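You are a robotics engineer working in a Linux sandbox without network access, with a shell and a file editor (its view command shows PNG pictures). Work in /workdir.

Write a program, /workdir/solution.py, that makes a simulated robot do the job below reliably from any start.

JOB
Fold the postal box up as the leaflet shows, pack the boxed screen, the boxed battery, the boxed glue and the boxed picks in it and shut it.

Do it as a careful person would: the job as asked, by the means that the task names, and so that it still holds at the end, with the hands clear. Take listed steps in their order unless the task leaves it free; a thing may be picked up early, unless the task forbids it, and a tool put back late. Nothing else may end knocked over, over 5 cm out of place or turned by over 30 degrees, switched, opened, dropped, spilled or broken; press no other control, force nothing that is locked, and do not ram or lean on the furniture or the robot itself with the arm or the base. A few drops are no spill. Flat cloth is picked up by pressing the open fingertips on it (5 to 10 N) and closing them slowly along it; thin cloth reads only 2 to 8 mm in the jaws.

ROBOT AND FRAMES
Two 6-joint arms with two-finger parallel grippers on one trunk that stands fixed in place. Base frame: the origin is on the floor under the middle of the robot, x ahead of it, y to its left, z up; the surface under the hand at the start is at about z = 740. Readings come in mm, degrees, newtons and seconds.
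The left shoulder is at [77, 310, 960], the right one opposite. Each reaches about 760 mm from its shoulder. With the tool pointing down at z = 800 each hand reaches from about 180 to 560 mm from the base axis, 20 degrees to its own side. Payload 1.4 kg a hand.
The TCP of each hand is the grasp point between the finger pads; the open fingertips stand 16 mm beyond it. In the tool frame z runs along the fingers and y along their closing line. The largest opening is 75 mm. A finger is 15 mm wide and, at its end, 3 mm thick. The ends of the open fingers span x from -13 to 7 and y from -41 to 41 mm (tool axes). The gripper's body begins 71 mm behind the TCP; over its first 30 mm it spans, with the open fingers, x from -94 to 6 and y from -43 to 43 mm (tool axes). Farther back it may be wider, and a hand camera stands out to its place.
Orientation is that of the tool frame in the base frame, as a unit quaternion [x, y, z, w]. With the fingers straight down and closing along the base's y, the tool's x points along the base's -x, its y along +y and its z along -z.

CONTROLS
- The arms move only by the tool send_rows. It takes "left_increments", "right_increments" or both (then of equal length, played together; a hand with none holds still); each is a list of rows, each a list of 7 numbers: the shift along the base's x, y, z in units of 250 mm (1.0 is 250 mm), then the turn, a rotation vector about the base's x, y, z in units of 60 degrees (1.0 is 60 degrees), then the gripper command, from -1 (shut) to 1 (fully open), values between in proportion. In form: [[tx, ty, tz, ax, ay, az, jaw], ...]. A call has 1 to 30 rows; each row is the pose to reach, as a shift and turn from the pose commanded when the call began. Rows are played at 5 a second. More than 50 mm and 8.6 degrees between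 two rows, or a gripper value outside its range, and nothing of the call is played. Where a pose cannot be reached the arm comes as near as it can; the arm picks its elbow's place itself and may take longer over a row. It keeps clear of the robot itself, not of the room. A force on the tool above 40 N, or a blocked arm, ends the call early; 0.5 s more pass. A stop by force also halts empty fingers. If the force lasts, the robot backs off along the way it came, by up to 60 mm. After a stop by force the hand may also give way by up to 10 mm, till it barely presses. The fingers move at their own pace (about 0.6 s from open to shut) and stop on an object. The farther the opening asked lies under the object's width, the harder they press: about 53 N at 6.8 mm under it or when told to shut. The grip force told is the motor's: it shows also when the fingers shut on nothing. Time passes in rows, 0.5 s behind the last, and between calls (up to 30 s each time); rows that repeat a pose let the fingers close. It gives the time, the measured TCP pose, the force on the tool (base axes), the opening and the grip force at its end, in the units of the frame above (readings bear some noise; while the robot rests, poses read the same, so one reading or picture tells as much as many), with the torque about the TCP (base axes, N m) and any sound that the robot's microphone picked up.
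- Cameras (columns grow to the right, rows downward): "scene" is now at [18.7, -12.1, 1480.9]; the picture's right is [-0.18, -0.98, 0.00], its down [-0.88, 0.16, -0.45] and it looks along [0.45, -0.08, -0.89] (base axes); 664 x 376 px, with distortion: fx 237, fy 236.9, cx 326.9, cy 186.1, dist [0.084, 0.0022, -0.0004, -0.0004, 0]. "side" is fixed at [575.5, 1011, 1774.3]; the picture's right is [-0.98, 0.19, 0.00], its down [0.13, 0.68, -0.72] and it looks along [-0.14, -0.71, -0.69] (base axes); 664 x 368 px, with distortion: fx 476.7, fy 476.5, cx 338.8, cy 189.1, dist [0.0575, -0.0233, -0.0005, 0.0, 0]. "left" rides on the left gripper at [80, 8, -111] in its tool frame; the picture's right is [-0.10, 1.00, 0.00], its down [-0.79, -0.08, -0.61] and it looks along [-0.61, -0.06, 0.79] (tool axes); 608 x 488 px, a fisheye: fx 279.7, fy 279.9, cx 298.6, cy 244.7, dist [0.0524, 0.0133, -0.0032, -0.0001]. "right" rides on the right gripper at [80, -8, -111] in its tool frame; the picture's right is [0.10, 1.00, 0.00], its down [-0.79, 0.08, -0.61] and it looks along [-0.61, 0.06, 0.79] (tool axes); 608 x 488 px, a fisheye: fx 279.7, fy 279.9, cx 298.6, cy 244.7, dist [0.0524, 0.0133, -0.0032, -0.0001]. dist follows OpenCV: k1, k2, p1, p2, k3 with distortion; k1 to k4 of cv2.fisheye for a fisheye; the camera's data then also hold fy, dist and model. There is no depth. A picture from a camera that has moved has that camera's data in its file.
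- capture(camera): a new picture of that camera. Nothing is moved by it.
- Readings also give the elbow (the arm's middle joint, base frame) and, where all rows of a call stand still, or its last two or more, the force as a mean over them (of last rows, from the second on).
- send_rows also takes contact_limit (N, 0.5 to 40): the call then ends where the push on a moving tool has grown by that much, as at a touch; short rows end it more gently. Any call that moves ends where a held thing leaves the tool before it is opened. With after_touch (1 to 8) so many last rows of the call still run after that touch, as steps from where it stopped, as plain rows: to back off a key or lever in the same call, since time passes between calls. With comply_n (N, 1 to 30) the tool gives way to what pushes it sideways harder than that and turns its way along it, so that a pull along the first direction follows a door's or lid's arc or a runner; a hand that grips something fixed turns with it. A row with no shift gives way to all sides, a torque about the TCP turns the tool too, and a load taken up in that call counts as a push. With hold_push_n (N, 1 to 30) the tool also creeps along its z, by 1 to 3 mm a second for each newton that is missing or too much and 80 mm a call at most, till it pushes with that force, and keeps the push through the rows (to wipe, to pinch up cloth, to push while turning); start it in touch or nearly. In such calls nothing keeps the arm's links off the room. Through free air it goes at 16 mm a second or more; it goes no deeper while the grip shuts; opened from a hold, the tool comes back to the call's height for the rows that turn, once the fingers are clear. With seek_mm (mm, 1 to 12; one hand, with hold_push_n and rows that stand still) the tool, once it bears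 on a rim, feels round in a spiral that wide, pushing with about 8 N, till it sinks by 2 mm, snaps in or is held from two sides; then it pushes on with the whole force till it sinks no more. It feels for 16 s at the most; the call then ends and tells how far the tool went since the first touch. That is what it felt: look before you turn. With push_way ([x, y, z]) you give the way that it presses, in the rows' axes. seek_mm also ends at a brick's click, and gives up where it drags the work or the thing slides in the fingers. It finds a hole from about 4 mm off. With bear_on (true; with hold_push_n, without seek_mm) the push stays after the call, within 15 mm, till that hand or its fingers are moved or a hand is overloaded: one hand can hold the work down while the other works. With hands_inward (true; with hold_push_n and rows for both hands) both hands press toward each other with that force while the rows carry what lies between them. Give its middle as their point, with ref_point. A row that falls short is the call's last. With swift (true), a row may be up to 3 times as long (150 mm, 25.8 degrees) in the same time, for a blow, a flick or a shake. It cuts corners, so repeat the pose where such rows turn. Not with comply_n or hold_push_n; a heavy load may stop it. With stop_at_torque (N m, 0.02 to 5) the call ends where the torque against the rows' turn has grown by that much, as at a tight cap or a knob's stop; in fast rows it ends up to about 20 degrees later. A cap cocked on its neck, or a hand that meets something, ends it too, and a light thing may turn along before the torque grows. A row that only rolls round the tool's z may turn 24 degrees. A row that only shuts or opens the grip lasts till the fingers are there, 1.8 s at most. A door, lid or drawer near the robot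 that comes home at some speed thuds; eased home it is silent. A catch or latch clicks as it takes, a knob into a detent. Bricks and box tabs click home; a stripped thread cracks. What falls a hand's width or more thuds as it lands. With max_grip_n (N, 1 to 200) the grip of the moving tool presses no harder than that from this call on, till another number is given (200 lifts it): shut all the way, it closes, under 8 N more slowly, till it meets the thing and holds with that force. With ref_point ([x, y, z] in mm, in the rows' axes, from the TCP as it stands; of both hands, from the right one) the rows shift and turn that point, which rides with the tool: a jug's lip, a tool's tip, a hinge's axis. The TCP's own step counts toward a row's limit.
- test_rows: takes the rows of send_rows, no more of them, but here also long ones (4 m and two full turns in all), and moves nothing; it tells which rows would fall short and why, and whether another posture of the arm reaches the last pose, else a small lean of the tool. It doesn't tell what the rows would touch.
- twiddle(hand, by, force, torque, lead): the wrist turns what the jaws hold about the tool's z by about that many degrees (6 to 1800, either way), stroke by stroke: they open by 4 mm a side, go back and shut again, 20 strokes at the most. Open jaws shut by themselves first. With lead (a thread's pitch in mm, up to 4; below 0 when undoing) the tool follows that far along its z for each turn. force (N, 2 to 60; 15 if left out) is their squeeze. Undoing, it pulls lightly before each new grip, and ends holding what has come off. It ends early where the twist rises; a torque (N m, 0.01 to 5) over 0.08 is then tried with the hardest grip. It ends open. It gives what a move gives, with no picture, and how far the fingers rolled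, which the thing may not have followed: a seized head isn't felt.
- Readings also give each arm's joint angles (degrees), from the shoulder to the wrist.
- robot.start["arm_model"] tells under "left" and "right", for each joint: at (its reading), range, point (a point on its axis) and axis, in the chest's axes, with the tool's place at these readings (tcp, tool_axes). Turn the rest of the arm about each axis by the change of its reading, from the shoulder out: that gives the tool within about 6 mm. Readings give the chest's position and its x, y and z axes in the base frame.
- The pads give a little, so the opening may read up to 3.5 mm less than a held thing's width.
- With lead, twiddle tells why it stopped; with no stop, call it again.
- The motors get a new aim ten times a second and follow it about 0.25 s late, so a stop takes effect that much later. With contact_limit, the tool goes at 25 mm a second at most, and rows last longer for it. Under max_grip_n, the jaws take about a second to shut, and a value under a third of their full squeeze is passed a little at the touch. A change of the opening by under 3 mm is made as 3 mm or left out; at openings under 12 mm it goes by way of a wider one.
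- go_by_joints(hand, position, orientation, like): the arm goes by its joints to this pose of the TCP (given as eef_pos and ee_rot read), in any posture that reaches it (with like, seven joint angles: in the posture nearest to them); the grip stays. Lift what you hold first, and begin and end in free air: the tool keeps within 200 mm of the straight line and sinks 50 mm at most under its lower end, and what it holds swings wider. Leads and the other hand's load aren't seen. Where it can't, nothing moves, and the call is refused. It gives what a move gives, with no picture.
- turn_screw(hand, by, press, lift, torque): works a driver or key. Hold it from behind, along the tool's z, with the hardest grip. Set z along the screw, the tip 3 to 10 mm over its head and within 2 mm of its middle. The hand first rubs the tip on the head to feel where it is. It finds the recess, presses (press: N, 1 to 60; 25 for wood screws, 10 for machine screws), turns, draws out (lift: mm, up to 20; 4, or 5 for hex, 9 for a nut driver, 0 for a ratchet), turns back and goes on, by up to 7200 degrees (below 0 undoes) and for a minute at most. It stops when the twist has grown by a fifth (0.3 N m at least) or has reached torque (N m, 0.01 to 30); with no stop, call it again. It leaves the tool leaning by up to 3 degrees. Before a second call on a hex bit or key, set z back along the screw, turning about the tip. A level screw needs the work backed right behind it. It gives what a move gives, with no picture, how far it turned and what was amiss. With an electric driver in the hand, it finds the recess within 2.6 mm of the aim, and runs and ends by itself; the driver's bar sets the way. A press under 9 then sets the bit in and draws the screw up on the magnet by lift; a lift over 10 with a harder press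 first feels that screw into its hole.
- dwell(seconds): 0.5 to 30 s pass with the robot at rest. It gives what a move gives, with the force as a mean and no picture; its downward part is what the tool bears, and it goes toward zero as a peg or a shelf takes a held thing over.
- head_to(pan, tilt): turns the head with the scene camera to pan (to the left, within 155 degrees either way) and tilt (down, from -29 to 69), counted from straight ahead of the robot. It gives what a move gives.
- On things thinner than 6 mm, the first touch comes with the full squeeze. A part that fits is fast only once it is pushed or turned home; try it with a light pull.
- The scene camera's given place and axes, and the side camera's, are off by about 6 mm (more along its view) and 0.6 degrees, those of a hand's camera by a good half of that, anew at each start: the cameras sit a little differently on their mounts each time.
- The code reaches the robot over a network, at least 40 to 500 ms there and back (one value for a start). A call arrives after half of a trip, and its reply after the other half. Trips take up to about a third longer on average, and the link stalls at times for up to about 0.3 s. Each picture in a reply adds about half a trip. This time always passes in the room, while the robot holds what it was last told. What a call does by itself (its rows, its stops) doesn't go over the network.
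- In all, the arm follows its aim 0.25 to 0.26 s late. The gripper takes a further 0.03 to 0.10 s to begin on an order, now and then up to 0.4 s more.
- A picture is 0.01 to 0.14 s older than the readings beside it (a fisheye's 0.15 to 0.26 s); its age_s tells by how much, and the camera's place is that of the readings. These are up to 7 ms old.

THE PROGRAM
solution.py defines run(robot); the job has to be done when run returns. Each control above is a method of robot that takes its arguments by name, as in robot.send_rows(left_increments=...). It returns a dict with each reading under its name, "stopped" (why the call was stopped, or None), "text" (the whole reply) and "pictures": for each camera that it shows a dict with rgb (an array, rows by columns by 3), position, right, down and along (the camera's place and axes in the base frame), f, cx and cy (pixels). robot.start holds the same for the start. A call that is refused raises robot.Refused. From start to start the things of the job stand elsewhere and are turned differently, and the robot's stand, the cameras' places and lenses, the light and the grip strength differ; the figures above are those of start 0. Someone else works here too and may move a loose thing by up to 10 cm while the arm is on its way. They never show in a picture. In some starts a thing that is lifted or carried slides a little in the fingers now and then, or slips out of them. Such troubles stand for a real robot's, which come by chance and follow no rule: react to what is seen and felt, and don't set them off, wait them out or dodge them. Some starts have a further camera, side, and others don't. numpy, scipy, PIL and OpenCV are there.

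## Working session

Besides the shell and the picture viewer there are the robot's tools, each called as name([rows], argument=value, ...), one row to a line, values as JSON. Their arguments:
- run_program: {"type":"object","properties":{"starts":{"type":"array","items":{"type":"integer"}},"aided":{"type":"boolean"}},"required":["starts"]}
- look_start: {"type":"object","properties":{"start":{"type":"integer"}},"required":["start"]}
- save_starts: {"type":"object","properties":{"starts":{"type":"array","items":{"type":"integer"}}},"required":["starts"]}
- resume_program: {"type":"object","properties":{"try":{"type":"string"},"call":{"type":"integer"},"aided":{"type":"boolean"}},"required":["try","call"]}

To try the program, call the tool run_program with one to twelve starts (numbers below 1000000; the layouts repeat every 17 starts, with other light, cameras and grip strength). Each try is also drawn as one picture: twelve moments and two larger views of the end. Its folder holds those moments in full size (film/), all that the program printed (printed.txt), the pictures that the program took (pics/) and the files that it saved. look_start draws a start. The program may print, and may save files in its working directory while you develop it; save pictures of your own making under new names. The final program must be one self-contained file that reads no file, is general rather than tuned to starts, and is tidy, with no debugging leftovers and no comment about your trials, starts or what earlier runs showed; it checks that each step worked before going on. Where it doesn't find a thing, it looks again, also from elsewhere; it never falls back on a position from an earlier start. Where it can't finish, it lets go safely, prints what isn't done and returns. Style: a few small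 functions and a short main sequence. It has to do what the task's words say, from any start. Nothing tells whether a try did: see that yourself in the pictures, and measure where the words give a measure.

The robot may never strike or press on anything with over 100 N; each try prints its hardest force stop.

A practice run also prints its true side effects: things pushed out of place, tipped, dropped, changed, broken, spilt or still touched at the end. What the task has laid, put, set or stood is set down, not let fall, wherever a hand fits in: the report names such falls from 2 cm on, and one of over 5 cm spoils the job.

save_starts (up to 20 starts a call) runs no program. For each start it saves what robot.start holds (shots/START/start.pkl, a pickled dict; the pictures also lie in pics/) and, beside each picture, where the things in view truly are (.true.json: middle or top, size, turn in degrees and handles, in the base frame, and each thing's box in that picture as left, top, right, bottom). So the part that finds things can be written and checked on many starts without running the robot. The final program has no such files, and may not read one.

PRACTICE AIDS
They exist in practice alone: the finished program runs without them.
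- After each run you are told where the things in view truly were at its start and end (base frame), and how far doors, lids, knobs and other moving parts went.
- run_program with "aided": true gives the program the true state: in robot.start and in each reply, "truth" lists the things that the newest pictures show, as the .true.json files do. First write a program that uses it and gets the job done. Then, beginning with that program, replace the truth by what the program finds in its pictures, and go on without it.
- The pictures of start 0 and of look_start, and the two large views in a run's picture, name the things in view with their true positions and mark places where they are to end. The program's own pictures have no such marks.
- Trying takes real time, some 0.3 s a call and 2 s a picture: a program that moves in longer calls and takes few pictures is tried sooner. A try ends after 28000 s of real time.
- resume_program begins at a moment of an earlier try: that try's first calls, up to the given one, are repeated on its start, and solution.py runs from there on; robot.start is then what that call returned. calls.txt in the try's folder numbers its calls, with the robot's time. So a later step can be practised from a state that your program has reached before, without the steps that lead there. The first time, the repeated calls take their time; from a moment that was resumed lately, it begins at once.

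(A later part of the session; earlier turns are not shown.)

```bash
cd /workdir/dev && cat p_pack.py p_main.py d_dev.py full.py
```

```text
# ---------------------------------------------------------------- moving things

def slide(rig, paths, press):
    """Draw something flat over the table under the shut fingertips; paths holds each arm's points and its turn."""
    poses = {arm: [(p - low_corner(Q), Q) for p in points for Q in [arm.eased(p, R)]] for arm, (points, R) in paths.items()}
    ways = {arm: points[-1] - points[0] for arm, (points, _) in paths.items()}
    longest = np.linalg.norm(list(ways.values()), axis=1).max()
    press = {arm: max(press * np.linalg.norm(way) / longest, 2.5) for arm, way in ways.items()}
    pull = {arm: 0.55 * press[arm] * way / max(np.linalg.norm(way), 5) for arm, way in ways.items()}
    for arm, ((p, R), *_) in poses.items():
        rig.travel(arm, (p + 15 * Z, R, 0), 80, max_grip_n=40, rest=2)
    rig.follow({arm: [way[0], arm.pressing(*way[0], -press[arm] * Z)] for arm, way in poses.items()}, step=8)
    for first in (1, -1, -1):
        rig.follow({arm: [arm.pressing(*pose, pull[arm] - press[arm] * Z) for pose in way[first:]] for arm, way in poses.items()}, step=12)
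        lag = {arm: (way[-1][0] - arm.pose[0]) * [1, 1, 0] for arm, way in poses.items()}
        log(f'[{rig.robot.n}] slide', *[f'{arm.hand} way {(way[-1][0] - way[0][0])[:2]} lag {way[-1][0] - arm.pose[0]} F {arm.force}' for arm, way in poses.items()])
        if np.abs(list(lag.values())).max() < 3:
            break
        pull = {arm: pull[arm] + 0.2 * lag[arm].clip(-10, 10) for arm in poses}
    ends = {arm: (way[-1][0] - lag[arm], way[-1][1]) for arm, way in poses.items()}
    rig.follow({arm: [arm.pressing(p, R, -press[arm] * Z), (p, R), (p + 20 * Z, R)] for arm, (p, R) in ends.items()}, step=8)


def patch(item, spot, room=True):
    """The rectangle that an item takes up, with or without room for the fingers."""
    return tuple(spot[:2]), (item.size[0] + 12 * room, item.size[1] + 28 * room), spot[3]


def swept(blanks):
    """The rectangles that the blank passes over on its way through spots, and that the hands need at the last."""
    sizes = [(305, 515)] * (len(blanks) - 2) + [(350, 550), (150, 710)]
    return [(tuple(placed(70 * Y, b)[:2]), size, b[2]) for b, size in zip([*blanks[1:], blanks[-1]], sizes)]


def overlaps(rectangle, others):
    return any(cv2.rotatedRectangleIntersection(rectangle, other)[0] for other in others)


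def peer(rig, arm, p, distance, height):
    """Bring a hand's camera to look at a point."""
    heading = arm.bearing(p)
    poses = [(p - R @ vec(30, 0, distance), R) for R in (tool(heading, lean, heading) for lean in range(0, 61, 4))]
    rig.travel(arm, (*max(poses, key=lambda pose: min(arm.margin(*pose), 12)), 75), height, rest=3)


def grips(arm, item, spots):
    """Hand poses that hold an item the same way at each of its spots, or None."""
    for lean in (0, 6, 12, 18, 24, -6, -12, -18):
        poses = []
        for s in spots:
            turns = [tool(h, lean, h) for h in (s[3], s[3] + 180)]
            options = [(s[:3] + (item.size[2] - 11) * Z - low_corner(R) * Z, R) for R in turns]
            poses.append(max(options, key=lambda o: min(arm.margin(*o), arm.margin(o[0] + 55 * Z, o[1]))))
        if all(arm.margin(p + z * Z, R) > 6 for p, R in poses for z in (0, 55)):
            return poses


class Packer:
    """Finds the items, keeps them out of the way and puts them into the box."""

    def __init__(self, job):
        self.job, self.rig, self.spots = job, job.rig, {}

    def arm_for(self, item):
        return self.rig.left if self.spots[item][1] > 0 else self.rig.right

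    def others(self, item):
        return [patch(other, spot) for other, spot in self.spots.items() if other is not item]

    def scan(self, wanted):
        """Look over the table from above till the wanted items are found."""
        wanted = list(wanted)
        for arm in self.rig.arms:
            for x, y in ((380, 380), (620, 380), (260, 300), (450, 560), (300, 500), (560, 220), (340, 150), (420, 0)):
                if not any(item.hand == arm.hand for item in wanted):
                    break
                near = vec(x, y * arm.side, TABLE)
                peer(self.rig, arm, near, 250, self.job.headroom)
                view = self.rig.look(arm)
                for item in list(wanted):
                    miss, spot = find_item(view, item, near, 300, 1.5)
                    report_item(self, 'scan', item, miss, spot)
                    if miss < 3:
                        self.spots[item] = spot
                        wanted.remove(item)
        if wanted:
            raise Halt(f'the boxed {wanted[0].name} is not to be found')

    def sight(self, arm, item):
        """Look for an item from where the hand is, else from farther off; return how far it is from where it was."""
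        near = self.spots[item]
        miss, spot = find_item(self.rig.look(arm), item, near, 190)
        report_item(self, 'close', item, miss, spot)
        if miss < 2.5:
            self.spots[item] = spot
            return np.linalg.norm((spot - near)[:2]) + abs(wrap(2 * (spot[3] - near[3]))) / 2
        self.scan([item])
        return np.inf

    def draw_near(self, arm, item):
        """Slide an item that lies too far off toward the arm, past the others."""
        peer(self.rig, arm, self.spots[item][:3], 130, 70)
        if self.sight(arm, item) > 40:
            return
        spot, base = self.spots[item], arm.chain.points[0] * [1, 1, 0] + TABLE * Z
        taken = self.others(item) + [(tuple(self.job.box.at(70 * Y)[:2]), (260, 540), self.job.box.turn)]

        def cost(goal):
            path = np.linspace(spot, np.r_[goal, spot[3]], 12)
            return np.linalg.norm(goal - spot[:3]) + 100 * sum(overlaps(patch(item, s), taken) for s in path)

        goal = min((base + r * vec(cos(a), arm.side * sin(a), 0) for a in range(-6, 36, 3) for r in (450, 470, 490)), key=cost)
        on_top = item.size[2] * Z - 4 * unit(goal - spot[:3])
        slide(self.rig, {arm: (np.linspace(spot[:3], goal, 6) + on_top, tool(arm.bearing(goal) + 80 * arm.side))}, 7)
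        self.spots[item] = np.r_[goal, spot[3]]

    def pick(self, arm, item, goal):
        """Grip an item so that it can be set down at goal; return the hand's poses here and there."""
        opening = min(item.size[1] + 24, 75)
        for _ in range(8):
            poses = grips(arm, item, [self.spots[item], goal])
            if not poses:
                self.draw_near(arm, item)
                continue
            self.rig.travel(arm, (poses[0][0] + 45 * Z, poses[0][1], opening), 60, rest=2)
            poses = self.sight(arm, item) < 25 and grips(arm, item, [self.spots[item], goal])
            if not poses:
                continue
            p, R = poses[0]
            self.rig.travel(arm, (p + 22 * Z, R), 0)
            self.rig.follow({arm: [(p, R)]}, step=8, rest=1)
            self.rig.follow({arm: [(p, R, 0)]}, rest=6, max_grip_n=14)
            log(f'[{self.rig.robot.n}] grip {item.name} w {arm.width} err', arm.pose[0] - p, 'lean', angle(np.hypot(*R[:2, 2]), -R[2, 2]).round())
            if -7 < arm.width - item.size[1] < 2.5:
                return poses
            self.let_go(arm, opening)
        raise Halt(f'the boxed {item.name} cannot be gripped')

    def let_go(self, arm, opening):
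        p, R = arm.pose
        self.rig.follow({arm: [(p, R, opening)] * 4 + [(p + 25 * Z, R), (p + 55 * Z, R)]}, step=10)

    def put(self, arm, item, p, R):
        self.rig.follow({arm: [(p + 25 * Z, R)]}, step=15, carrying=True)
        self.rig.follow({arm: [(p, R), arm.pressing(p, R, -2 * Z)]}, step=6, rest=1, carrying=True)
        log(f'[{self.rig.robot.n}] put {item.name} w {arm.width} err', arm.pose[0] - p, arm.force)
        self.let_go(arm, item.size[1] + 6)

    def free_spot(self, arm, item, taken):
        """A place out of the way, and as near the robot as may be, so that it leaves room for the next item."""
        for turn, x, y in itertools.product((0, 90), range(300, 600, 15), range(300, 525, 15)):
            spot = vec(x + item.size[turn // 90] / 2, y * arm.side, TABLE, turn)
            if not overlaps(patch(item, spot), taken + self.others(item)) and grips(arm, item, [spot]):
                return spot
        raise Halt(f'there is no room for the boxed {item.name}')

    @contextlib.contextmanager
    def carrying(self, arm, item, goal):
        """Pick an item up for the way to goal and look for it afterward; put it back if the way is barred."""
        (p, R), there = self.pick(arm, item, goal)
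        try:
            yield there
        except Slipped as trouble:
            log('slipped', trouble)
            self.spots[item] = np.r_[arm.pose[0][:2], TABLE, 0]
            self.let_go(arm, 75)
        except Halt:
            self.rig.travel(arm, (p + 28 * Z, R), self.job.headroom, carrying=True)
            self.put(arm, item, p, R)
            raise
        self.sight(arm, item)

    def make_room(self, taken):
        """Set aside the items that lie within the rectangles taken; return whether there were any."""
        self.scan([item for item in ITEMS if item not in self.spots])
        for moves in range(12):
            in_way = [item for item, spot in self.spots.items() if overlaps(patch(item, spot, False), taken)]
            if not in_way:
                return moves > 0
            item = min(in_way, key=lambda item: self.spots[item][0])
            arm = self.arm_for(item)
            goal = self.free_spot(arm, item, taken)
            self.job.clear(self.job.other(arm))
            with self.carrying(arm, item, goal) as (p, R):
                self.rig.travel(arm, (p + 28 * Z, R), 38, carrying=True)
                self.put(arm, item, p, R)
                self.spots[item] = goal
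        raise Halt('there is no room to fold the postal box')

    def centre(self):
        """Slide the box with both hands to where they reach all of it; return whether anything had to be moved."""
        job, moved, slack, before = self.job, False, 5, 0
        for k in range(9):
            spot, ends = job.box.spot, {job.front: -45, job.back: 265}
            off = vec(*(job.home - spot)[:2], wrap(job.home[2] - spot[2]))
            moved |= self.make_room(swept(np.linspace(spot, spot + off, 5)))
            shifts = np.array([placed(v * Y, job.home) - placed(v * Y, spot) for v in ends.values()])
            if (np.abs(shifts[:, :2]) - k // 2 <= ((7, 15), (15, 15))).all():
                return moved
            slack, before = max(slack + 2 * np.sign((shifts * before).sum()), 0), shifts
            gain, paths, moved = 1.05 + slack / np.linalg.norm(shifts, axis=1).max(), {}, True
            for arm, v in ends.items():
                u = np.clip(345 - job.box.at(v * Y)[0], -55, 55)
                points = [placed(vec(-u * job.box.side, v, CARD), s) for s in np.linspace(spot, spot + gain * off, 5)]
                paths[arm] = np.array(points), tool(0, 22, -90 * arm.side)
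                job.clear(arm)
            log('centre from', spot, 'off', off, 'shifts', shifts[:, :2].ravel())
            slide(self.rig, paths, 12)
            job.box = job.box.changed(off * [1, 1, 0], Z * off[2])
            job.look(job.front, -60)
        raise Halt('the postal box cannot be slid within reach')

    def place_for(self, item):
        u, v, turn = item.place
        return np.r_[self.job.box.at((u, v, CARD)), self.job.box.turn + turn]

    def is_packed(self, item):
        off = self.spots[item] - self.place_for(item)
        return np.linalg.norm(off[:2]) < 12 and abs(wrap(2 * off[3])) < 20

    def pack(self, item):
        job, arm = self.job, self.arm_for(item)
        job.clear(job.other(arm))
        if arm is job.back:
            job.park(arm)
        with self.carrying(arm, item, self.place_for(item)) as (p, R):
            self.rig.travel(arm, (p + 75 * Z, arm.eased(p + 75 * Z, R)), job.headroom if arm is job.back else 75, rest=2, carrying=True)
            view = job.see(arm)
            if not view:
                raise Halt('the postal box is not where it was')
            miss, spot = find_item(view, item, arm.pose[0] - (item.size[2] - 11) * Z)
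            report_item(self, f'held at {arm.pose[0]}', item, miss, spot)
            spot = spot if miss < 2.5 else np.r_[arm.pose[0], angle(R[1, 0], R[0, 0])]
            goal = self.place_for(item)
            T = rot(Z * wrap(2 * (goal[3] - spot[3])) / 2)
            p, R = np.r_[(goal[:3] + T @ (arm.pose[0] - spot[:3]))[:2], p[2]], T @ R
            self.rig.follow({arm: [(p + 60 * Z, R)]}, step=15, carrying=True)
            self.put(arm, item, p, R)
            self.spots[item] = goal

    def is_shut(self):
        """Whether the lid hides all items and lies level."""
        job = self.job
        job.hover(job.front, -90)
        view = self.rig.look(job.front)
        log('hidden?', [round(find_item(view, item, self.spots[item])[0], 1) for item in ITEMS])
        if any(find_item(view, item, self.spots[item])[0] < 3 for item in ITEMS):
            job.box.angles['flap'] = min(job.box.angles['flap'], 55)
            job.lid_slope()
            return False
        angles = job.look(job.front, -90, shapes({'back': [88], 'lid': range(60, 99, 2), 'flap': [85]}))
        return angles['back'] + angles['lid'] > 176


# ---------------------------------------------------------------- the job

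def plan(job, packer):
    """The steps in their order: what each is, how to tell that it is done, how to try it, and what to do before."""
    given, centre, nothing = functools.partial, packer.centre, lambda: False
    fold = lambda name: (f'fold the {name}', given(job.is_folded, name), given(job.fold, name), centre)
    turn = lambda ear: (f'turn the {ear}s in', given(job.ears_are_in, ear), given(job.turn_ears, ear), centre)
    pack = lambda item: (f'pack the boxed {item.name}', given(packer.is_packed, item), given(packer.pack, item), nothing)
    return [('slide the box within reach', lambda: not centre(), nothing, nothing),
            fold('far side'), fold('near side'), turn('front ear'), turn('back ear'),
            ('raise the front wall', job.front_is_up, job.raise_front, centre),
            ('lock the front wall', job.front_is_locked, job.lock_front, centre),
            ('raise the back wall', job.back_is_up, job.raise_back, centre),
            ('lay the lid back', lambda: job.lid_slope() < 18, job.lay_back, nothing),
            fold('far wing'), fold('near wing'), fold('flap'),
            ('lift the lid', job.back_is_up, job.raise_back, centre),
            *map(pack, ITEMS), ('shut the lid', packer.is_shut, job.shut, nothing)]


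def perform(job, done, attempt, prepare, tries=5):
    """Try a step until it is seen to be done."""
    trouble = 'it does not come out right'
    for k in range(tries + 1):
        try:
            if done() or prepare() and done():
                return
            if k < tries:
                attempt()
        except Halt as halt:
            trouble = halt
            log('HALT', halt, [f'{f.name}:{f.lineno}' for f in traceback.extract_tb(halt.__traceback__)[1:5]])
            job.back_off()
            job.find()
    raise Halt(trouble)


def run(robot):
    rig = Rig(robot)
    try:
        job = Job(rig, find_blank(rig))
    except Halt as trouble:
        print(f'Nothing is done: {trouble}.')
        return
    steps = plan(job, Packer(job))
    try:
        while steps:
            perform(job, *steps[0][1:])
            del steps[0]
    except Exception as trouble:
        print(f'Stopped: {trouble}. Not done:', '; '.join(name for name, *_ in steps))
    job.back_off()


# ================================================================ development harness
import sys, pickle, base64, traceback, time
np.set_printoptions(precision=1, suppress=True, linewidth=220)
SHORT = {'back wall': 'B', 'lid': 'L', 'right lid wing': 'Wr', 'left lid wing': 'Wl', 'right back ear': 'EBr', 'left back ear': 'EBl', 'lid flap': 'FL',
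         'right side': 'Sr', 'left side': 'Sl', 'front wall': 'F', 'right front ear': 'EFr', 'left front ear': 'EFl', 'wall top': 'T', 'inner wall': 'I'}

class Tap:
    """Counts and logs the calls."""
    def __init__(self, robot, n=0):
        self.r, self.n, self.start, self.Refused = robot, n, robot.start, robot.Refused
        self.views = []; self.truth = None; self.last = robot.start
    def __getattr__(self, name):
        def call(**kw):
            rep = getattr(self.r, name)(**kw); self.n += 1
            if name == 'capture': self.truth = rep.get('truth')
            elif name != 'test_rows':
                self.last = rep
                if rep.get('stopped'): print(f'   [{self.n}] stopped:', rep['stopped'][:40] if 'as was asked' in rep['stopped'] else rep['stopped'][:250])
                for k in rep:
                    if k not in self.start and not k.startswith('stop') and k not in ('truth', 'taken') and 'joints allow' not in k and 'mean force' not in k: print(f'   [{self.n}]', k, str(rep[k])[:250])
            return rep
        return call

def truth_line(truth):
    if not truth: return ''
    a = {SHORT[t['name'][11:]]: t['now'] for t in truth if 'now' in t}
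    b = [f"box {t['centre']} {t['yaw']:.0f} t{t['tilt']:.0f}" for t in truth if t['name'] == 'postal box']
    return ' '.join(b) + ' ' + ' '.join(f'{k}={a[k]:.0f}' for k in sorted(a) if abs(a[k]) > 0.6)

_look = Rig.look
def look(self, arm=None):
    v = _look(self, arm)
    if isinstance(self.robot, Tap):
        ok, buf = cv2.imencode('.png', v.rgb)
        self.robot.views.append(dict(n=self.robot.n, hand=arm.hand if arm else None, png=buf.tobytes(), data={k: x for k, x in v.data.items() if k != 'rgb'},
                                 place=v.place, axes=v.axes, truth=self.robot.truth, read=self.robot.last and {k: x for k, x in self.robot.last.items() if k not in ('pictures', 'truth', 'text')},
                                 errors=[a.errors for a in self.arms] + [self.scene_errors]))
    return v
Rig.look = look

def snap(rig, tag, *arms, side=False):
    """Pictures for the log, with the truth."""
    seen = {}
    if side:
        try: rig.robot.capture(camera='side'); seen.update({t['name']: t for t in rig.robot.truth or []})
        except rig.robot.Refused: pass
    for a in arms or [None]:
        rig.look(a); seen.update({t['name']: t for t in rig.robot.truth or []})
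    print(f'[{rig.robot.n}] {tag}:', truth_line(list(seen.values())))
    return seen

def mark(rig, name, state, text=''):
    robot = rig.robot; rig.robot = None
    open(f'ck_{name}.pkl', 'wb').write(pickle.dumps((robot.n, freeze(state))))
    rig.robot = robot
    print(f'[{robot.n}] == {name} {text}', flush=True)

def freeze(o, memo=None):
    memo = {} if memo is None else memo
    if id(o) in memo: return memo[id(o)]
    if type(o).__name__ in ('Rig', 'Arm', 'Chain', 'Job', 'Box', 'Packer'):
        d = memo[id(o)] = {'__cls__': type(o).__name__}
        d.update({k: freeze(v, memo) for k, v in o.__dict__.items()}); return d
    if type(o).__name__ == 'View': return None
    if type(o).__name__ == 'Step': return {'__step__': tuple(o)}
    if type(o).__name__ == 'Item': return '@' + o.name
    if isinstance(o, (list, tuple)): return type(o)(freeze(v, memo) for v in o)
    if isinstance(o, dict): return {freeze(k): freeze(v, memo) for k, v in o.items()}
    return o

def thaw(o, memo=None):
    memo = {} if memo is None else memo
    if id(o) in memo: return memo[id(o)]
    if isinstance(o, dict) and '__step__' in o: return Step(*o['__step__'])
    if isinstance(o, dict) and '__cls__' in o:
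        x = memo[id(o)] = object.__new__(globals()[o['__cls__']])
        x.__dict__.update({k: thaw(v, memo) for k, v in o.items() if k != '__cls__'}); return x
    if isinstance(o, str) and o[:1] == '@': return next(i for i in ITEMS if i.name == o[1:])
    if isinstance(o, (list, tuple)): return type(o)(thaw(v, memo) for v in o)
    if isinstance(o, dict): return {thaw(k): thaw(v, memo) for k, v in o.items()}
    return o

def run(robot):
    old = sys.stdout; sys.stdout = open('log.txt', 'w')
    n, state = (0, None) if not CHECKPOINT else pickle.loads(base64.b64decode(CHECKPOINT))
    tap = Tap(robot, n)
    try:
        main(tap, thaw(state))
    except Exception:
        traceback.print_exc(file=sys.stdout)
    finally:
        sys.stdout.close(); sys.stdout = old
        pickle.dump(tap.views, open('views.pkl', 'wb'))

def _box(lo, hi, n=(5, 5, 3)):
    return np.stack(np.meshgrid(*[np.linspace(a, b, k) for a, b, k in zip(lo, hi, n)]), -1).reshape(-1, 3)
def hand_cloud(opening):
    f = [(x, s * (opening / 2 + t), -d) for d, t, x0 in ((0, 1.5, -5), (20, 6, -22), (40, 16, -39), (62, 28, -57)) for x in (x0, (x0 + 6) / 2, 6) for s in (-1, 1)]
    f = np.array(f, float); f[:, 1] = f[:, 1].clip(-55, 55)
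    return np.vstack([f, _box((-94, -50, -117), (6, 50, -87), (7, 7, 3)), _box((-79, -35, -215), (-9, 35, -117), (4, 4, 6)), _box((68, -22, -148), (105, 22, -112), (3, 3, 3)), _box((6, -8, -130), (70, 8, -115), (4, 2, 2))])
def arm_cloud(arm, p, R, opening):
    """p, R: motor TCP pose."""
    q = arm.chain.inverse(p, R)
    if q is None: return p[None], -99
    pts = arm.chain.forward(q)[2]
    fore = pts[2] + np.linspace(0.3, 1, 6)[:, None] * (pts[3] - pts[2])
    fore = (fore[:, None] + 35 * np.vstack([np.eye(3), -np.eye(3)])).reshape(-1, 3)
    return np.vstack([hand_cloud(opening) @ R.T + p + R @ TIP, fore]), np.minimum(q - arm.chain.limits[:, 0], arm.chain.limits[:, 1] - q).min()
_play = Rig.play
def play(self, tracks, options):
    from scipy.spatial import cKDTree
    worst = [999, 999, 999]
    n = len(next(iter(tracks.values())))
    for k in sorted({*range(0, n, 2), n - 1}):
        cl = []
        for a in self.arms:
            c, m = arm_cloud(a, *(a.motor_pose(*tracks[a][k][:2]) if a in tracks else a.aim), a.opening); cl.append(c)
            if a in tracks:
                d = np.maximum(c - [150, 999, 855], [0, -999, 770] - c).clip(0)
                worst[1], worst[2] = min(worst[1], np.linalg.norm(d, axis=1).min()), min(worst[2], m)
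        worst[0] = min(worst[0], cKDTree(cl[0]).query(cl[1])[0].min())
    if worst[0] < 35 or worst[1] < 20 or worst[2] < 2.5: print(f'   [{self.robot.n + 1}] TIGHT hands {worst[0]:.0f} platform {worst[1]:.0f} joints {worst[2]:.0f}')
    return _play(self, tracks, options)
Rig.play = play


def local_names(box):
    n, f = ('r', 'l') if box.side > 0 else ('l', 'r')
    d = {'B': 'back', 'L': 'lid', 'FL': 'flap', 'F': 'front', 'T': 'top', 'I': 'inner'}
    for k, name in (('S', 'side'), ('EF', 'front ear'), ('EB', 'back ear'), ('W', 'wing')):
        d[k + n], d[k + f] = 'near ' + name, 'far ' + name
    return d
def true_angles(box, truth):
    names = local_names(box)
    return {names[SHORT[t['name'][11:]]]: t['now'] for t in truth or [] if 'now' in t}
def abbr(n): return ''.join(w[0] for w in n.split()).upper() if ' ' in n else n
def true_box(truth):
    return ' '.join(f"{t['centre'][0]:.0f},{t['centre'][1]:.0f},{t['centre'][2]:.0f} {t['yaw']:.0f} t{t['tilt']:.0f}" for t in truth or [] if t['name'] == 'postal box')
def report(job, view, box, share, choices=()):
    t = true_angles(box, job.rig.robot.truth)
    job.rig.robot.views[-1].update(prior=freeze(job.box), choices=choices, white=getattr(view.arm, 'white', None))
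    asked = {n for c in choices for n in c[0]}
    print(f'[{job.rig.robot.n}] look {view.arm.hand[0] if view.arm else 'S'} {box.origin[:2]} {box.turn:.1f} q{share:.2f} | {true_box(job.rig.robot.truth)} |',
          ' '.join(f"{abbr(n)} {a:.0f}/{t[n]:.0f}" if n in t else f'{abbr(n)} {a:.0f}' for n, a in box.angles.items() if n in asked or abs(a - t.get(n, a)) > 7))
NOTES = True
def note(job, arm, text, cams=None):
    t = {}; last = job.rig.robot.last
    if not NOTES: return log(f'  . [{job.rig.robot.n}] {text}: tip {job.tip(arm)} F {job.box.axes.T @ arm.force} w {arm.width:.1f}')
    for a in cams or [arm]:
        job.rig.look(a); t.update(true_angles(job.box, job.rig.robot.truth))
    print(f'[{job.rig.robot.n}] {text}: tip {job.tip(arm)} F {job.box.axes.T @ arm.force} w {arm.width:.1f} g {last[arm.hand + "_finger_force"]:.0f} | {true_box(job.rig.robot.truth)} |',
          ' '.join(f'{abbr(n)} {a:.0f}' for n, a in t.items() if abs(a) > 0.6))

def log(*a): print(*a, flush=True)
def report_item(packer, tag, item, miss, spot):
    t = [t for t in packer.rig.robot.truth or [] if t['name'] == 'boxed ' + item.name]
    if spot is None and tag == 'scan': return
    print(f'[{packer.rig.robot.n}] {tag} {item.name} miss {miss:.1f} {spot} |', t and f"{t[0]['centre']} {wrap(2 * (t[0]['yaw'] + 90)) / 2} t{t[0]['tilt']}")
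NOTES = False
def main(robot, state):
    if state:
        first, job, packer = state; rig = job.rig; rig.robot = robot
    else:
        rig = Rig(robot); first = -1
        job = Job(rig, find_blank(rig)); packer = Packer(job)
    for k, (name, *step) in list(enumerate(plan(job, packer), -1))[first + 1:]:
        mark(rig, f'{k}' if k >= 0 else '99', (k, job, packer), name)
        if k == globals().get('UNTIL'): return
        perform(job, *step)
    job.back_off()
    print('DONE', robot.last['t'])
```

```bash
cd /workdir/dev && cat p_arm.py p_box.py p_see.py
```

```text
# ---------------------------------------------------------------- the arms

TIP = vec(0, 0, 16)
WRIST = vec(-44, 0, -166.3)
NEAREST = vec(229, -np.inf, -np.inf)


class Halt(Exception):
    """The job can't go on."""


class Slipped(Halt):
    """What the hand held is gone."""


class Arm:
    """One arm. Its poses are those of the fingertips, with the arm's estimated errors taken out."""
    # joint zeros (6), give under the arm's weight (4), camera shift (3) and turn (3), base shift (3) and tilt (2)
    PRIOR = np.r_[np.zeros(6), 0.05, 0.05, 0.5, 0.58, np.zeros(10), -1]
    SPREAD = np.r_[[2.0] * 6, 0.02, 0.02, 0.15, 0.15, [3.0] * 3, [0.35] * 3, [6.0] * 3, 1, 1]
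    STIFFNESS = vec(200, 320, 250, 15, 15, 10)

    def __init__(self, start, hand):
        self.hand, self.side = hand, 1 if hand == 'left' else -1
        self.chain = Chain(start, hand)
        self.errors = self.PRIOR.copy()
        self.opening = 75.0
        self.read(start)
        self.aim, self.adrift = self.motors, False

    def read(self, reply):
        h = self.hand
        self.motors = np.array(reply[h + '_eef_pos']), Rotation.from_quat(reply[h + '_ee_rot']).as_matrix()
        self.joints = np.array(reply[h + '_joint angles'])[Chain.JOINTS]
        self.force = np.array(reply[h + '_contact_force'])
        self.width = reply[h + '_width']

    def weight_torques(self, q):
        p, R, points, axes = self.chain.forward(q)
        wrist = p + R @ WRIST
        masses = [(1, (points[1] + points[2]) / 2, 1.4), (2, (points[2] + points[3]) / 2, 1.0),
                  (3, (points[3] + wrist) / 2, 0.45), (4, wrist + 20 * R[:, 2], 0.4), (5, wrist + 80 * R[:, 2], 0.7)]
        lever = [sum(m * (c - points[j]) for k, c, m in masses if k >= j) for j in range(6)]
        return (np.cross(lever, -0.00981 * Z) * axes).sum(1)

    def joint_errors(self, q, errors):
        return errors[:6] + np.r_[0, errors[6:10], 0] * self.weight_torques(q)

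    def mounting(self, errors):
        """How the arm's base truly stands: a turn and a shift."""
        T, base = rot([errors[19], errors[20], 0]), self.chain.points[0]
        return T, base - T @ base + errors[16:19]

    def true_pose(self, motors, q, errors=None):
        errors = self.errors if errors is None else errors
        p0, R0 = self.chain.forward(q)[:2]
        p1, R1 = self.chain.forward(q + self.joint_errors(q, errors))[:2]
        R, (T, t) = R1 @ R0.T @ motors[1], self.mounting(errors)
        return T @ (motors[0] + p1 - p0 + R @ TIP) + t, T @ R

    @property
    def pose(self):
        return self.true_pose(self.motors, self.joints)

    @property
    def goal(self):
        """The pose last asked for."""
        q = self.chain.inverse(*self.aim)
        return self.true_pose(self.aim, self.joints if q is None else q)

    def joints_for(self, p, R):
        T, t = self.mounting(self.errors)
        q = self.chain.inverse(T.T @ (p - R @ TIP - t), T.T @ R)
        return None if q is None else q - self.joint_errors(q, self.errors)

    def margin(self, p, R):
        """Degrees that the pose leaves to the nearest joint limit or a straight elbow; negative if out of reach."""
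        q, (low, high) = self.joints_for(p, R), self.chain.limits.T
        return -99.0 if q is None else min(*(q - low), *(high - q), 0.35 * (q[2] - 22))

    def bearing(self, p):
        return angle(*(p - self.chain.points[0])[1::-1])

    def eased(self, p, R):
        """The turn R, leaned away from the arm's base as little as it takes to leave the joints some room."""
        axis = unit(np.cross(p - self.chain.points[0], Z))
        return max((rot(axis * lean) @ R for lean in range(0, 58, 3)), key=lambda Q: min(self.margin(p, Q), 7))

    def motor_pose(self, p, R):
        if self.margin(p, R) < 0.3:
            raise Halt(f'the {self.hand} hand cannot reach {np.round(p)}')
        p, R = self.chain.forward(self.joints_for(p, R))[:2]
        return np.maximum(p, NEAREST), R

    def pressing(self, p, R, force, at=None):
        """The pose to ask for so that the soft joints press with a force at a pose."""
        at = p if at is None else at
        q = self.chain.inverse(*self.motor_pose(p, R))
        points, axes = self.chain.forward(q)[2:]
        give = np.degrees(1 / self.STIFFNESS) + np.r_[0, self.errors[6:10], 0]
        q = q + give * (np.cross((at - points) / 1000, force) * axes).sum(1)
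        return self.true_pose(self.chain.forward(q)[:2], q)

    def rows(self, poses):
        rows, (p0, R0) = [], self.aim
        for p, R, opening in poses:
            p, R = self.motor_pose(p, R)
            rows.append([float(v) for v in np.r_[(p - p0) / 250, rotvec(R @ R0.T) / 60, np.clip(opening / 37.5 - 1, -1, 1)]])
        return rows


def blend(a, b, t):
    return a[0] + (b[0] - a[0]) * t, rot(rotvec(b[1] @ a[1].T) * t) @ a[1]


def spaced(ways, step):
    """The arms' ways in even steps that keep pace with each other."""
    tracks = {arm: [] for arm in ways}
    at = {arm: (*arm.goal, arm.opening) for arm in ways}
    for k in range(max(map(len, ways.values()))):
        to = {arm: (*way[min(k, len(way) - 1)], at[arm][2]) for arm, way in ways.items()}
        turns = {a: np.linalg.norm(rotvec(to[a][1] @ at[a][1].T)) for a in ways}
        n = max(max(np.linalg.norm(to[a][0] - at[a][0]) / step, turns[a] / min(7.5, step)) for a in ways)
        for t in np.linspace(0, 1, max(1, int(np.ceil(n))) + 1)[1:]:
            for arm in ways:
                tracks[arm].append((*blend(at[arm], to[arm], t), at[arm][2] + (to[arm][2] - at[arm][2]) * t))
        at = to
    return tracks


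class Rig:
    """Both arms and the cameras."""

    def __init__(self, robot):
        self.robot = robot
        self.left, self.right = self.arms = [Arm(robot.start, h) for h in HANDS]
        self.scene_errors, self.clicks = np.zeros(6), 0

    def call(self, control, **arguments):
        try:
            return getattr(self.robot, control)(**arguments)
        except self.robot.Refused as refusal:
            raise Halt(refusal) from None

    def take(self, reply):
        self.clicks += str(reply.get('heard')).count('click')
        for arm in self.arms:
            arm.read(reply)
        return reply

    def move(self, ways, step=35.0, rest=0, carrying=False, **options):
        """Lead each arm in ways through its list of (place, turn[, opening]); return why it stopped early, if so."""
        while True:
            goals = {arm: [arm.goal] for arm in self.arms}
            tracks = {arm: t + t[-1:] * rest for arm, t in spaced(ways, step).items()}
            total = len(tracks[next(iter(ways))])
            size = int(np.ceil(total / np.ceil(total / 30)))
            for k in range(0, total, size):
                stopped = self.play({arm: t[k:k + size] for arm, t in tracks.items()}, options)
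                if stopped:
                    break
            if not stopped or carrying or 'left the tool' not in stopped:
                return stopped
            row = min(k + int(re.search(r'\d+', stopped)[0]), total - 1)
            ways, rest = goals | {arm: t[row:] for arm, t in tracks.items()}, 0

    def follow(self, ways, **options):
        stopped = self.move(ways, **options)
        if stopped:
            raise (Slipped if 'left the tool' in stopped else Halt)(stopped)

    def travel(self, arm, to, height=110, exact=True, **options):
        """Up from where the hand is, across and down to a pose; the hand turns the way its joints allow."""
        ends = [(vec(p[0], p[1], max(p[2], TABLE + height)), R) for p, R in (arm.pose, to[:2])]
        first, last = ((p, arm.eased(p, R)) for p, R in ends)
        q = [arm.chain.inverse(*arm.motor_pose(*pose)) for pose in (first, last)]
        between = [(blend(first, last, t)[0], arm.chain.forward(q[0] + (q[1] - q[0]) * t)[1]) for t in (1 / 3, 2 / 3)]
        across = [(p, arm.eased(p, R)) for p, R in between] if np.abs(q[1] - q[0]).max() > 50 else []
        way = [(*first, arm.opening), *across, (*last, *to[2:])]
        self.follow({arm: way + [to] * exact}, **options)

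    def play(self, tracks, options):
        rows = {arm.hand + '_increments': arm.rows(t) for arm, t in tracks.items()}
        reply = self.take(self.call('send_rows', **rows, **options))
        short = any('out of reach' in key for key in reply)
        for arm in self.arms:
            if arm in tracks:
                arm.opening = tracks[arm][-1][2]
            if reply['stopped'] or short:
                arm.aim, arm.adrift = arm.motors, True
            elif arm in tracks:
                arm.aim = arm.motor_pose(*tracks[arm][-1][:2])
        if short:
            raise Halt('an arm is in the way of the robot itself')
        return reply['stopped']

    def anchor(self, arm):
        """After a stop the pose that the robot holds as commanded is only roughly known: set it anew, in free air."""
        if arm.adrift:
            p, R = arm.aim
            self.take(self.call('go_by_joints', hand=arm.hand, position=p.tolist(), like=np.insert(arm.joints, 2, 0).tolist(),
                                orientation=Rotation.from_matrix(R).as_quat().tolist()))
            arm.adrift = False

    def look(self, arm=None):
        name = arm.hand if arm else 'scene'
        return View(self.call('capture', camera=name)['pictures'][name], self, arm)


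# ---------------------------------------------------------------- the cameras

class View:
    """A picture with its camera's place."""

    def __init__(self, picture, rig, arm):
        self.data, self.rgb, self.arm = picture, picture['rgb'], arm
        self.given = np.array(picture['position']), np.array([picture[k] for k in ('right', 'down', 'along')]).T
        if arm:
            self.motors, self.joints, self.width = arm.motors, arm.joints, arm.width
        self.place, self.axes = self.camera(arm.errors if arm else rig.scene_errors)

    def camera(self, errors):
        place, axes = self.given
        if not self.arm:
            return place + errors[:3], rot(errors[3:]) @ axes
        p0, R0 = self.motors
        p, R = self.arm.true_pose(self.motors, self.joints, errors)
        return p + R @ (R0.T @ (place - p0) - TIP + errors[10:13]), R @ rot(errors[13:16]) @ R0.T @ axes

    def project(self, points, camera=None):
        place, axes = camera or (self.place, self.axes)
        x, y, z = np.moveaxis((points - place) @ axes, -1, 0)
        c, k = self.data, self.data['dist']
        if c['model'] == 'fisheye':
            r = np.hypot(x, y) + 1e-9
            t = np.arctan2(r, z)
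            s = t * np.polyval([k[3], k[2], k[1], k[0], 1], t * t) / r
            u, v = x * s, y * s
        else:
            x, y = x / z, y / z
            r2 = x * x + y * y
            s = np.polyval([k[4], k[1], k[0], 1], r2)
            u = x * s + 2 * k[2] * x * y + k[3] * (r2 + 2 * x * x)
            v = y * s + 2 * k[3] * x * y + k[2] * (r2 + 2 * y * y)
        return np.stack([c['cx'] + c['f'] * u, c['cy'] + c['fy'] * v], -1)

    def blue(self):
        """The blue channel, in which card stands out most, with the robot's dark hands blanked out."""
        rgb = self.rgb.astype(np.float32)
        blue = cv2.GaussianBlur(rgb[..., 2], (0, 0), 0.7)
        light = cv2.GaussianBlur(rgb.max(2), (0, 0), 1.5)
        dark = cv2.morphologyEx((light < 0.42 * np.percentile(light, 90)).astype(np.uint8), cv2.MORPH_OPEN, np.ones((7, 7)))
        blue[cv2.dilate(dark, np.ones((9, 9))) > 0] = np.nan
        return blue

    def sample(self, image, points):
        uv = self.project(points).astype(np.float32)
        return cv2.remap(image, uv[..., 0], uv[..., 1], cv2.INTER_LINEAR)

    def from_above(self, x, y, z):
        """The picture laid onto the level plane z, with rows along x and columns along y."""
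        return self.sample(self.rgb, np.stack(np.broadcast_arrays(x[:, None], y[None], z), -1)).astype(np.float32)


# ---------------------------------------------------------------- the box

def panels():
    """Each panel's parent, its outward way, its crease's distance from the floor's middle and its outline, lying flat."""
    whole = lambda half: [(-u, v) for u, v in half[::-1]] + half
    found = {'floor': (None, None, 0, whole([(101.3, -81.3), (101.3, 81.3)])),
             'front': ('floor', -Y, 81.3, whole([(101, -81.3), (101, -129)])),
             'top': ('front', -Y, 129, whole([(99.2, -129), (99, -136)])),
             'inner': ('top', -Y, 136, whole([(99, -136), (96, -182.5)])),
             'back': ('floor', Y, 81.3, whole([(101, 81.3), (101, 130)])),
             'lid': ('back', Y, 130, whole([(97, 130), (97, 283)])),
             'flap': ('lid', Y, 283, whole([(93.6, 283), (81.3, 324)]))}
    for s, name in ((-1, 'near '), (1, 'far ')):
        own = lambda shape: [(s * u, v) for u, v in shape]
        found[name + 'side'] = 'floor', s * X, 101.3, own([(101.3, -79), (150, -79), (150, 78), (101.3, 78)])
        found[name + 'front ear'] = name + 'side', -Y, 79, own([(103, -79), (103, -138), (138, -138), (147.7, -119), (148.2, -79)])
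        found[name + 'back ear'] = name + 'side', Y, 78, own([(103, 78), (103, 134), (138.4, 134), (148.2, 115.5), (148.2, 78)])
        found[name + 'wing'] = 'lid', s * X, 97, own([(97, 135.5), (110, 140), (120.7, 150.2), (130, 164.5), (138.1, 182), (138.1, 262), (97, 277.5)])
    return found


def borders(shape):
    """Starts, ends and outward normals of a convex outline's sides."""
    a = np.c_[shape, np.full(len(shape), CARD / 2)]
    b = np.roll(a, -1, 0)
    n = np.cross(b - a, Z) / np.linalg.norm(b - a, axis=1)[:, None]
    return a, b, n * np.sign(((a - a.mean(0)) * n).sum(1))[:, None]


def rim(name, step=5.0):
    """Points along a flat panel's outline, their outward normals, and whether they lie on a cut edge."""
    points, normals = [], []
    for a, b, n in zip(*BORDERS[name]):
        length = np.linalg.norm(b - a)
        for d in np.arange(3, length - 2.9, step):
            points.append(a + (b - a) * d / length)
            normals.append(n)
    points, normals = np.array(points), np.array(normals)
    joined = [other for other in PANELS if PANELS[other][0] == name or other == PANELS[name][0]]
    return points, normals, ~np.any([covers(other, points + normals) for other in joined], 0)


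def covers(name, points):
    a, _, n = BORDERS[name]
    return (points @ n.T <= (a * n).sum(1)).all(1)


PANELS = panels()
BORDERS = {name: borders(PANELS[name][3]) for name in PANELS}
RIMS = {name: rim(name) for name in PANELS}


class Box:
    """Where the box lies and how it is folded. Its frame has u away from the robot, v toward the lid and z up."""

    def __init__(self, spot):
        self.side = 1 if abs(spot[2]) > 90 else -1
        self.origin = vec(spot[0], spot[1], TABLE)
        self.axes = rot(Z * (spot[2] + 90 * (1 + self.side))) * [1, -self.side, 1]
        self.angles = dict.fromkeys(PANELS, 0.0)

    def at(self, p):
        return self.origin + np.asarray(p, float) @ self.axes.T

    def pose(self, p, R):
        """A hand's pose in the box's frame as one in the base frame."""
        return self.at(p), self.axes @ R * [1, -self.side, 1]

    def local(self, p):
        return (p - self.origin) @ self.axes

    @property
    def turn(self):
        return angle(self.axes[1, 0], self.axes[0, 0])

    @property
    def spot(self):
        return vec(*self.origin[:2], self.turn + 90 * (1 + self.side))

    def folding(self, name):
        """Turn and shift that take a panel from the flat blank to its place in the box's frame."""
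        parent, out, distance, _ = PANELS[name]
        if not parent:
            return np.eye(3), np.zeros(3)
        R, t = self.folding(parent)
        Q, crease = rot(np.cross(out, Z) * self.angles[name]), out * distance + Z * CARD / 2
        return R @ Q, t + R @ (crease - Q @ crease)

    def on(self, name, p):
        R, t = self.folding(name)
        return np.asarray(p, float) @ R.T + t

    def changed(self, shift=(0, 0, 0), turn=(0, 0, 0), angles=()):
        other = copy.copy(self)
        other.origin, other.axes = self.origin + shift, rot(turn) @ self.axes
        other.angles = {**self.angles, **dict(angles)}
        return other

    def nearest_card(self, eye, points):
        """How far short of each point the line of sight meets card; very negative if it never does."""
        depth = np.full(len(points), -1e6)
        for name in PANELS:
            R, t = self.folding(name)
            e, p = (eye - t) @ R, (points - t) @ R
            s = (CARD / 2 - e[2]) / (p[:, 2] - e[2] + 1e-9)
            hit = covers(name, e + s[:, None] * (p - e)) & (s > 0)
            depth[hit] = np.maximum(depth, (1 - s) * np.linalg.norm(p - e, axis=1))[hit]
        return depth

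    def edges(self, eye, names=PANELS):
        """Where a bright face is seen to end: per panel, the flat points, the ways across and the ways along."""
        eye, found = self.local(eye), {}
        for name in names:
            (R, t), (points, normals, cut) = self.folding(name), RIMS[name]
            rays = (eye - t) @ R - points
            rays /= np.linalg.norm(rays, axis=1)[:, None]
            facing = np.sign(rays[:, 2:]) * Z
            face = points + facing * CARD / 2
            probes = np.vstack([face - 2 * normals, face + 3 * normals, face + 9 * normals]) @ R.T + t
            inside, close, farther = self.nearest_card(eye, probes).reshape(3, -1)
            brown = cut & ((rays * normals).sum(1) > 0.3) & (close < -2)
            on_table = (np.maximum(close, farther) < -1e5) & (np.abs(rays[:, 2]) > 0.2)
            seen = (brown | on_table) & (inside < 1)
            if seen.any():
                found[name] = np.stack([face, np.where(brown[:, None], -facing, normals), np.cross(normals, Z)])[:, seen]
        return found

    def placed(self, edges):
        """Edges in the base frame."""
        parts = [np.empty((3, 0, 3))]
        for name, flat in edges.items():
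            R, t = self.folding(name)
            parts.append(flat @ R.T + [[t], [0 * t], [0 * t]])
        points, across, along = np.concatenate(parts, 1) @ self.axes.T
        return self.origin + points, across, along


# ---------------------------------------------------------------- seeing the box

def card_map(view, x, y):
    """The table from above: 1 where it is bright and bluer than the wood, else 0."""
    top = view.from_above(x, y, TABLE + CARD) + 1
    near = top[(x > 300) & (x < 600)].reshape(-1, 3)
    warmth = near[:, 0] / near[:, 2] * (near[:, 1] > np.median(near[:, 1]) * 0.7)
    wood = np.median(near[warmth > np.percentile(warmth, 60)], 0)
    tint = np.log(top[..., 2] / top[..., 0]) - np.log(wood[2] / wood[0])
    return (np.clip((tint - 0.1) / 0.15, 0, 1) * (top[..., 2] > wood[2])).astype(np.float32)


def search(view, box, turns, res=4.0):
    """How well the box's shape matches the scene at best, and the box shifted and turned to that place."""
    x, y = np.arange(-60, 900, res), np.arange(-640, 640, res)
    card, best = card_map(view, x, y), (-1, box)
    for turn in turns:
        turned, inside = box.changed(turn=Z * turn), np.zeros((151, 151), np.uint8)
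        middle = turned.at(70 * Y)
        for name in PANELS:
            rays = turned.at(turned.on(name, BORDERS[name][0])) - view.place
            shape = view.place + rays * (TABLE + CARD - view.place[2]) / rays[:, 2:] - middle
            cv2.fillConvexPoly(inside, np.round(shape[:, 1::-1] / res + 75).astype(np.int32), 1)
        rim = cv2.dilate(inside, np.ones((9, 9))) - inside
        score = cv2.matchTemplate(card, (inside / inside.sum() - rim / rim.sum()).astype(np.float32), cv2.TM_CCORR)
        i, j = np.unravel_index(score.argmax(), score.shape)
        if score[i, j] > best[0]:
            best = score[i, j], turned.changed(vec(x[i + 75], y[j + 75], TABLE) - middle)
    return best


def register(view, box, loose=(), reaches=(12, 7, 4, 3)):
    """Fit the box's pose and its loose creases to a picture; return the box and the share of its edges that fit."""
    spread = np.r_[8, 8, 1.2, 0.3, 0.3, 3, [12] * len(loose)]
    moved = lambda x: box.changed(x[:3], x[3:6], {name: box.angles[name] + a for name, a in zip(loose, x[6:])})
    x = np.zeros(len(spread))
    for reach in reaches:
        edges = moved(x).edges(view.place)
        ok, uv, n = find_edges(view, *moved(x).placed(edges), reach)
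        if ok.sum() < 20:
            return box, 0.0
        miss = lambda x: ((view.project(moved(x).placed(edges)[0][ok]) - uv) * n).sum(1)
        soft = lambda d, scale: np.sign(d) * scale * np.sqrt(np.log1p((d / scale) ** 2))
        x = least_squares(lambda x: np.r_[soft(miss(x), reach / 4) * 0.3, x / spread], x, x_scale=spread, max_nfev=6).x
    in_sight = np.isfinite(edge_profiles(view, *moved(x).placed(edges), 1)[2]).all(1)
    return moved(x), (np.abs(miss(x)) < 1.5).sum() / max(in_sight.sum(), 40)


def shapes(ranges):
    """Every combination of angles; ranges gives them for each crease, or for a tuple of creases that bend alike."""
    groups = [(names,) if isinstance(names, str) else names for names in ranges]
    return [{name: a for names, a in zip(groups, angles) for name in names} for angles in itertools.product(*ranges.values())]


def best_shape(view, box, choices):
    """Of some choices of angles, the one whose edges show best; those near the box's own are preferred."""
    carried = set(choices[0])
    for name in PANELS:
        if PANELS[name][0] in carried:
            carried.add(name)

    def score(angles):
        bent = box.changed(angles=angles)
        edges = bent.edges(view.place, sorted(carried))
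        drop = edge_profiles(view, *bent.placed(edges), 1)[2] if edges else np.empty((0, 1))
        drop = drop[np.isfinite(drop).all(1)].max(1)
        surprise = max(abs(a - box.angles[name]) for name, a in angles.items())
        return np.clip(drop / 0.1, 0, 1).sum() / (len(drop) + 8) - min(0.003 * surprise, 0.1) - 0.1 * (surprise > 95)

    return max(choices, key=score)


def perceive(view, box, choices):
    """The box as a picture shows it, with the best of each list of choices, and the share of its edges that fit."""
    box = register(view, box)[0]
    for some in choices:
        box = box.changed(angles=best_shape(view, box, some))
    return register(view, box, [name for name in PANELS if box.angles[name]], (5, 3, 3))
```

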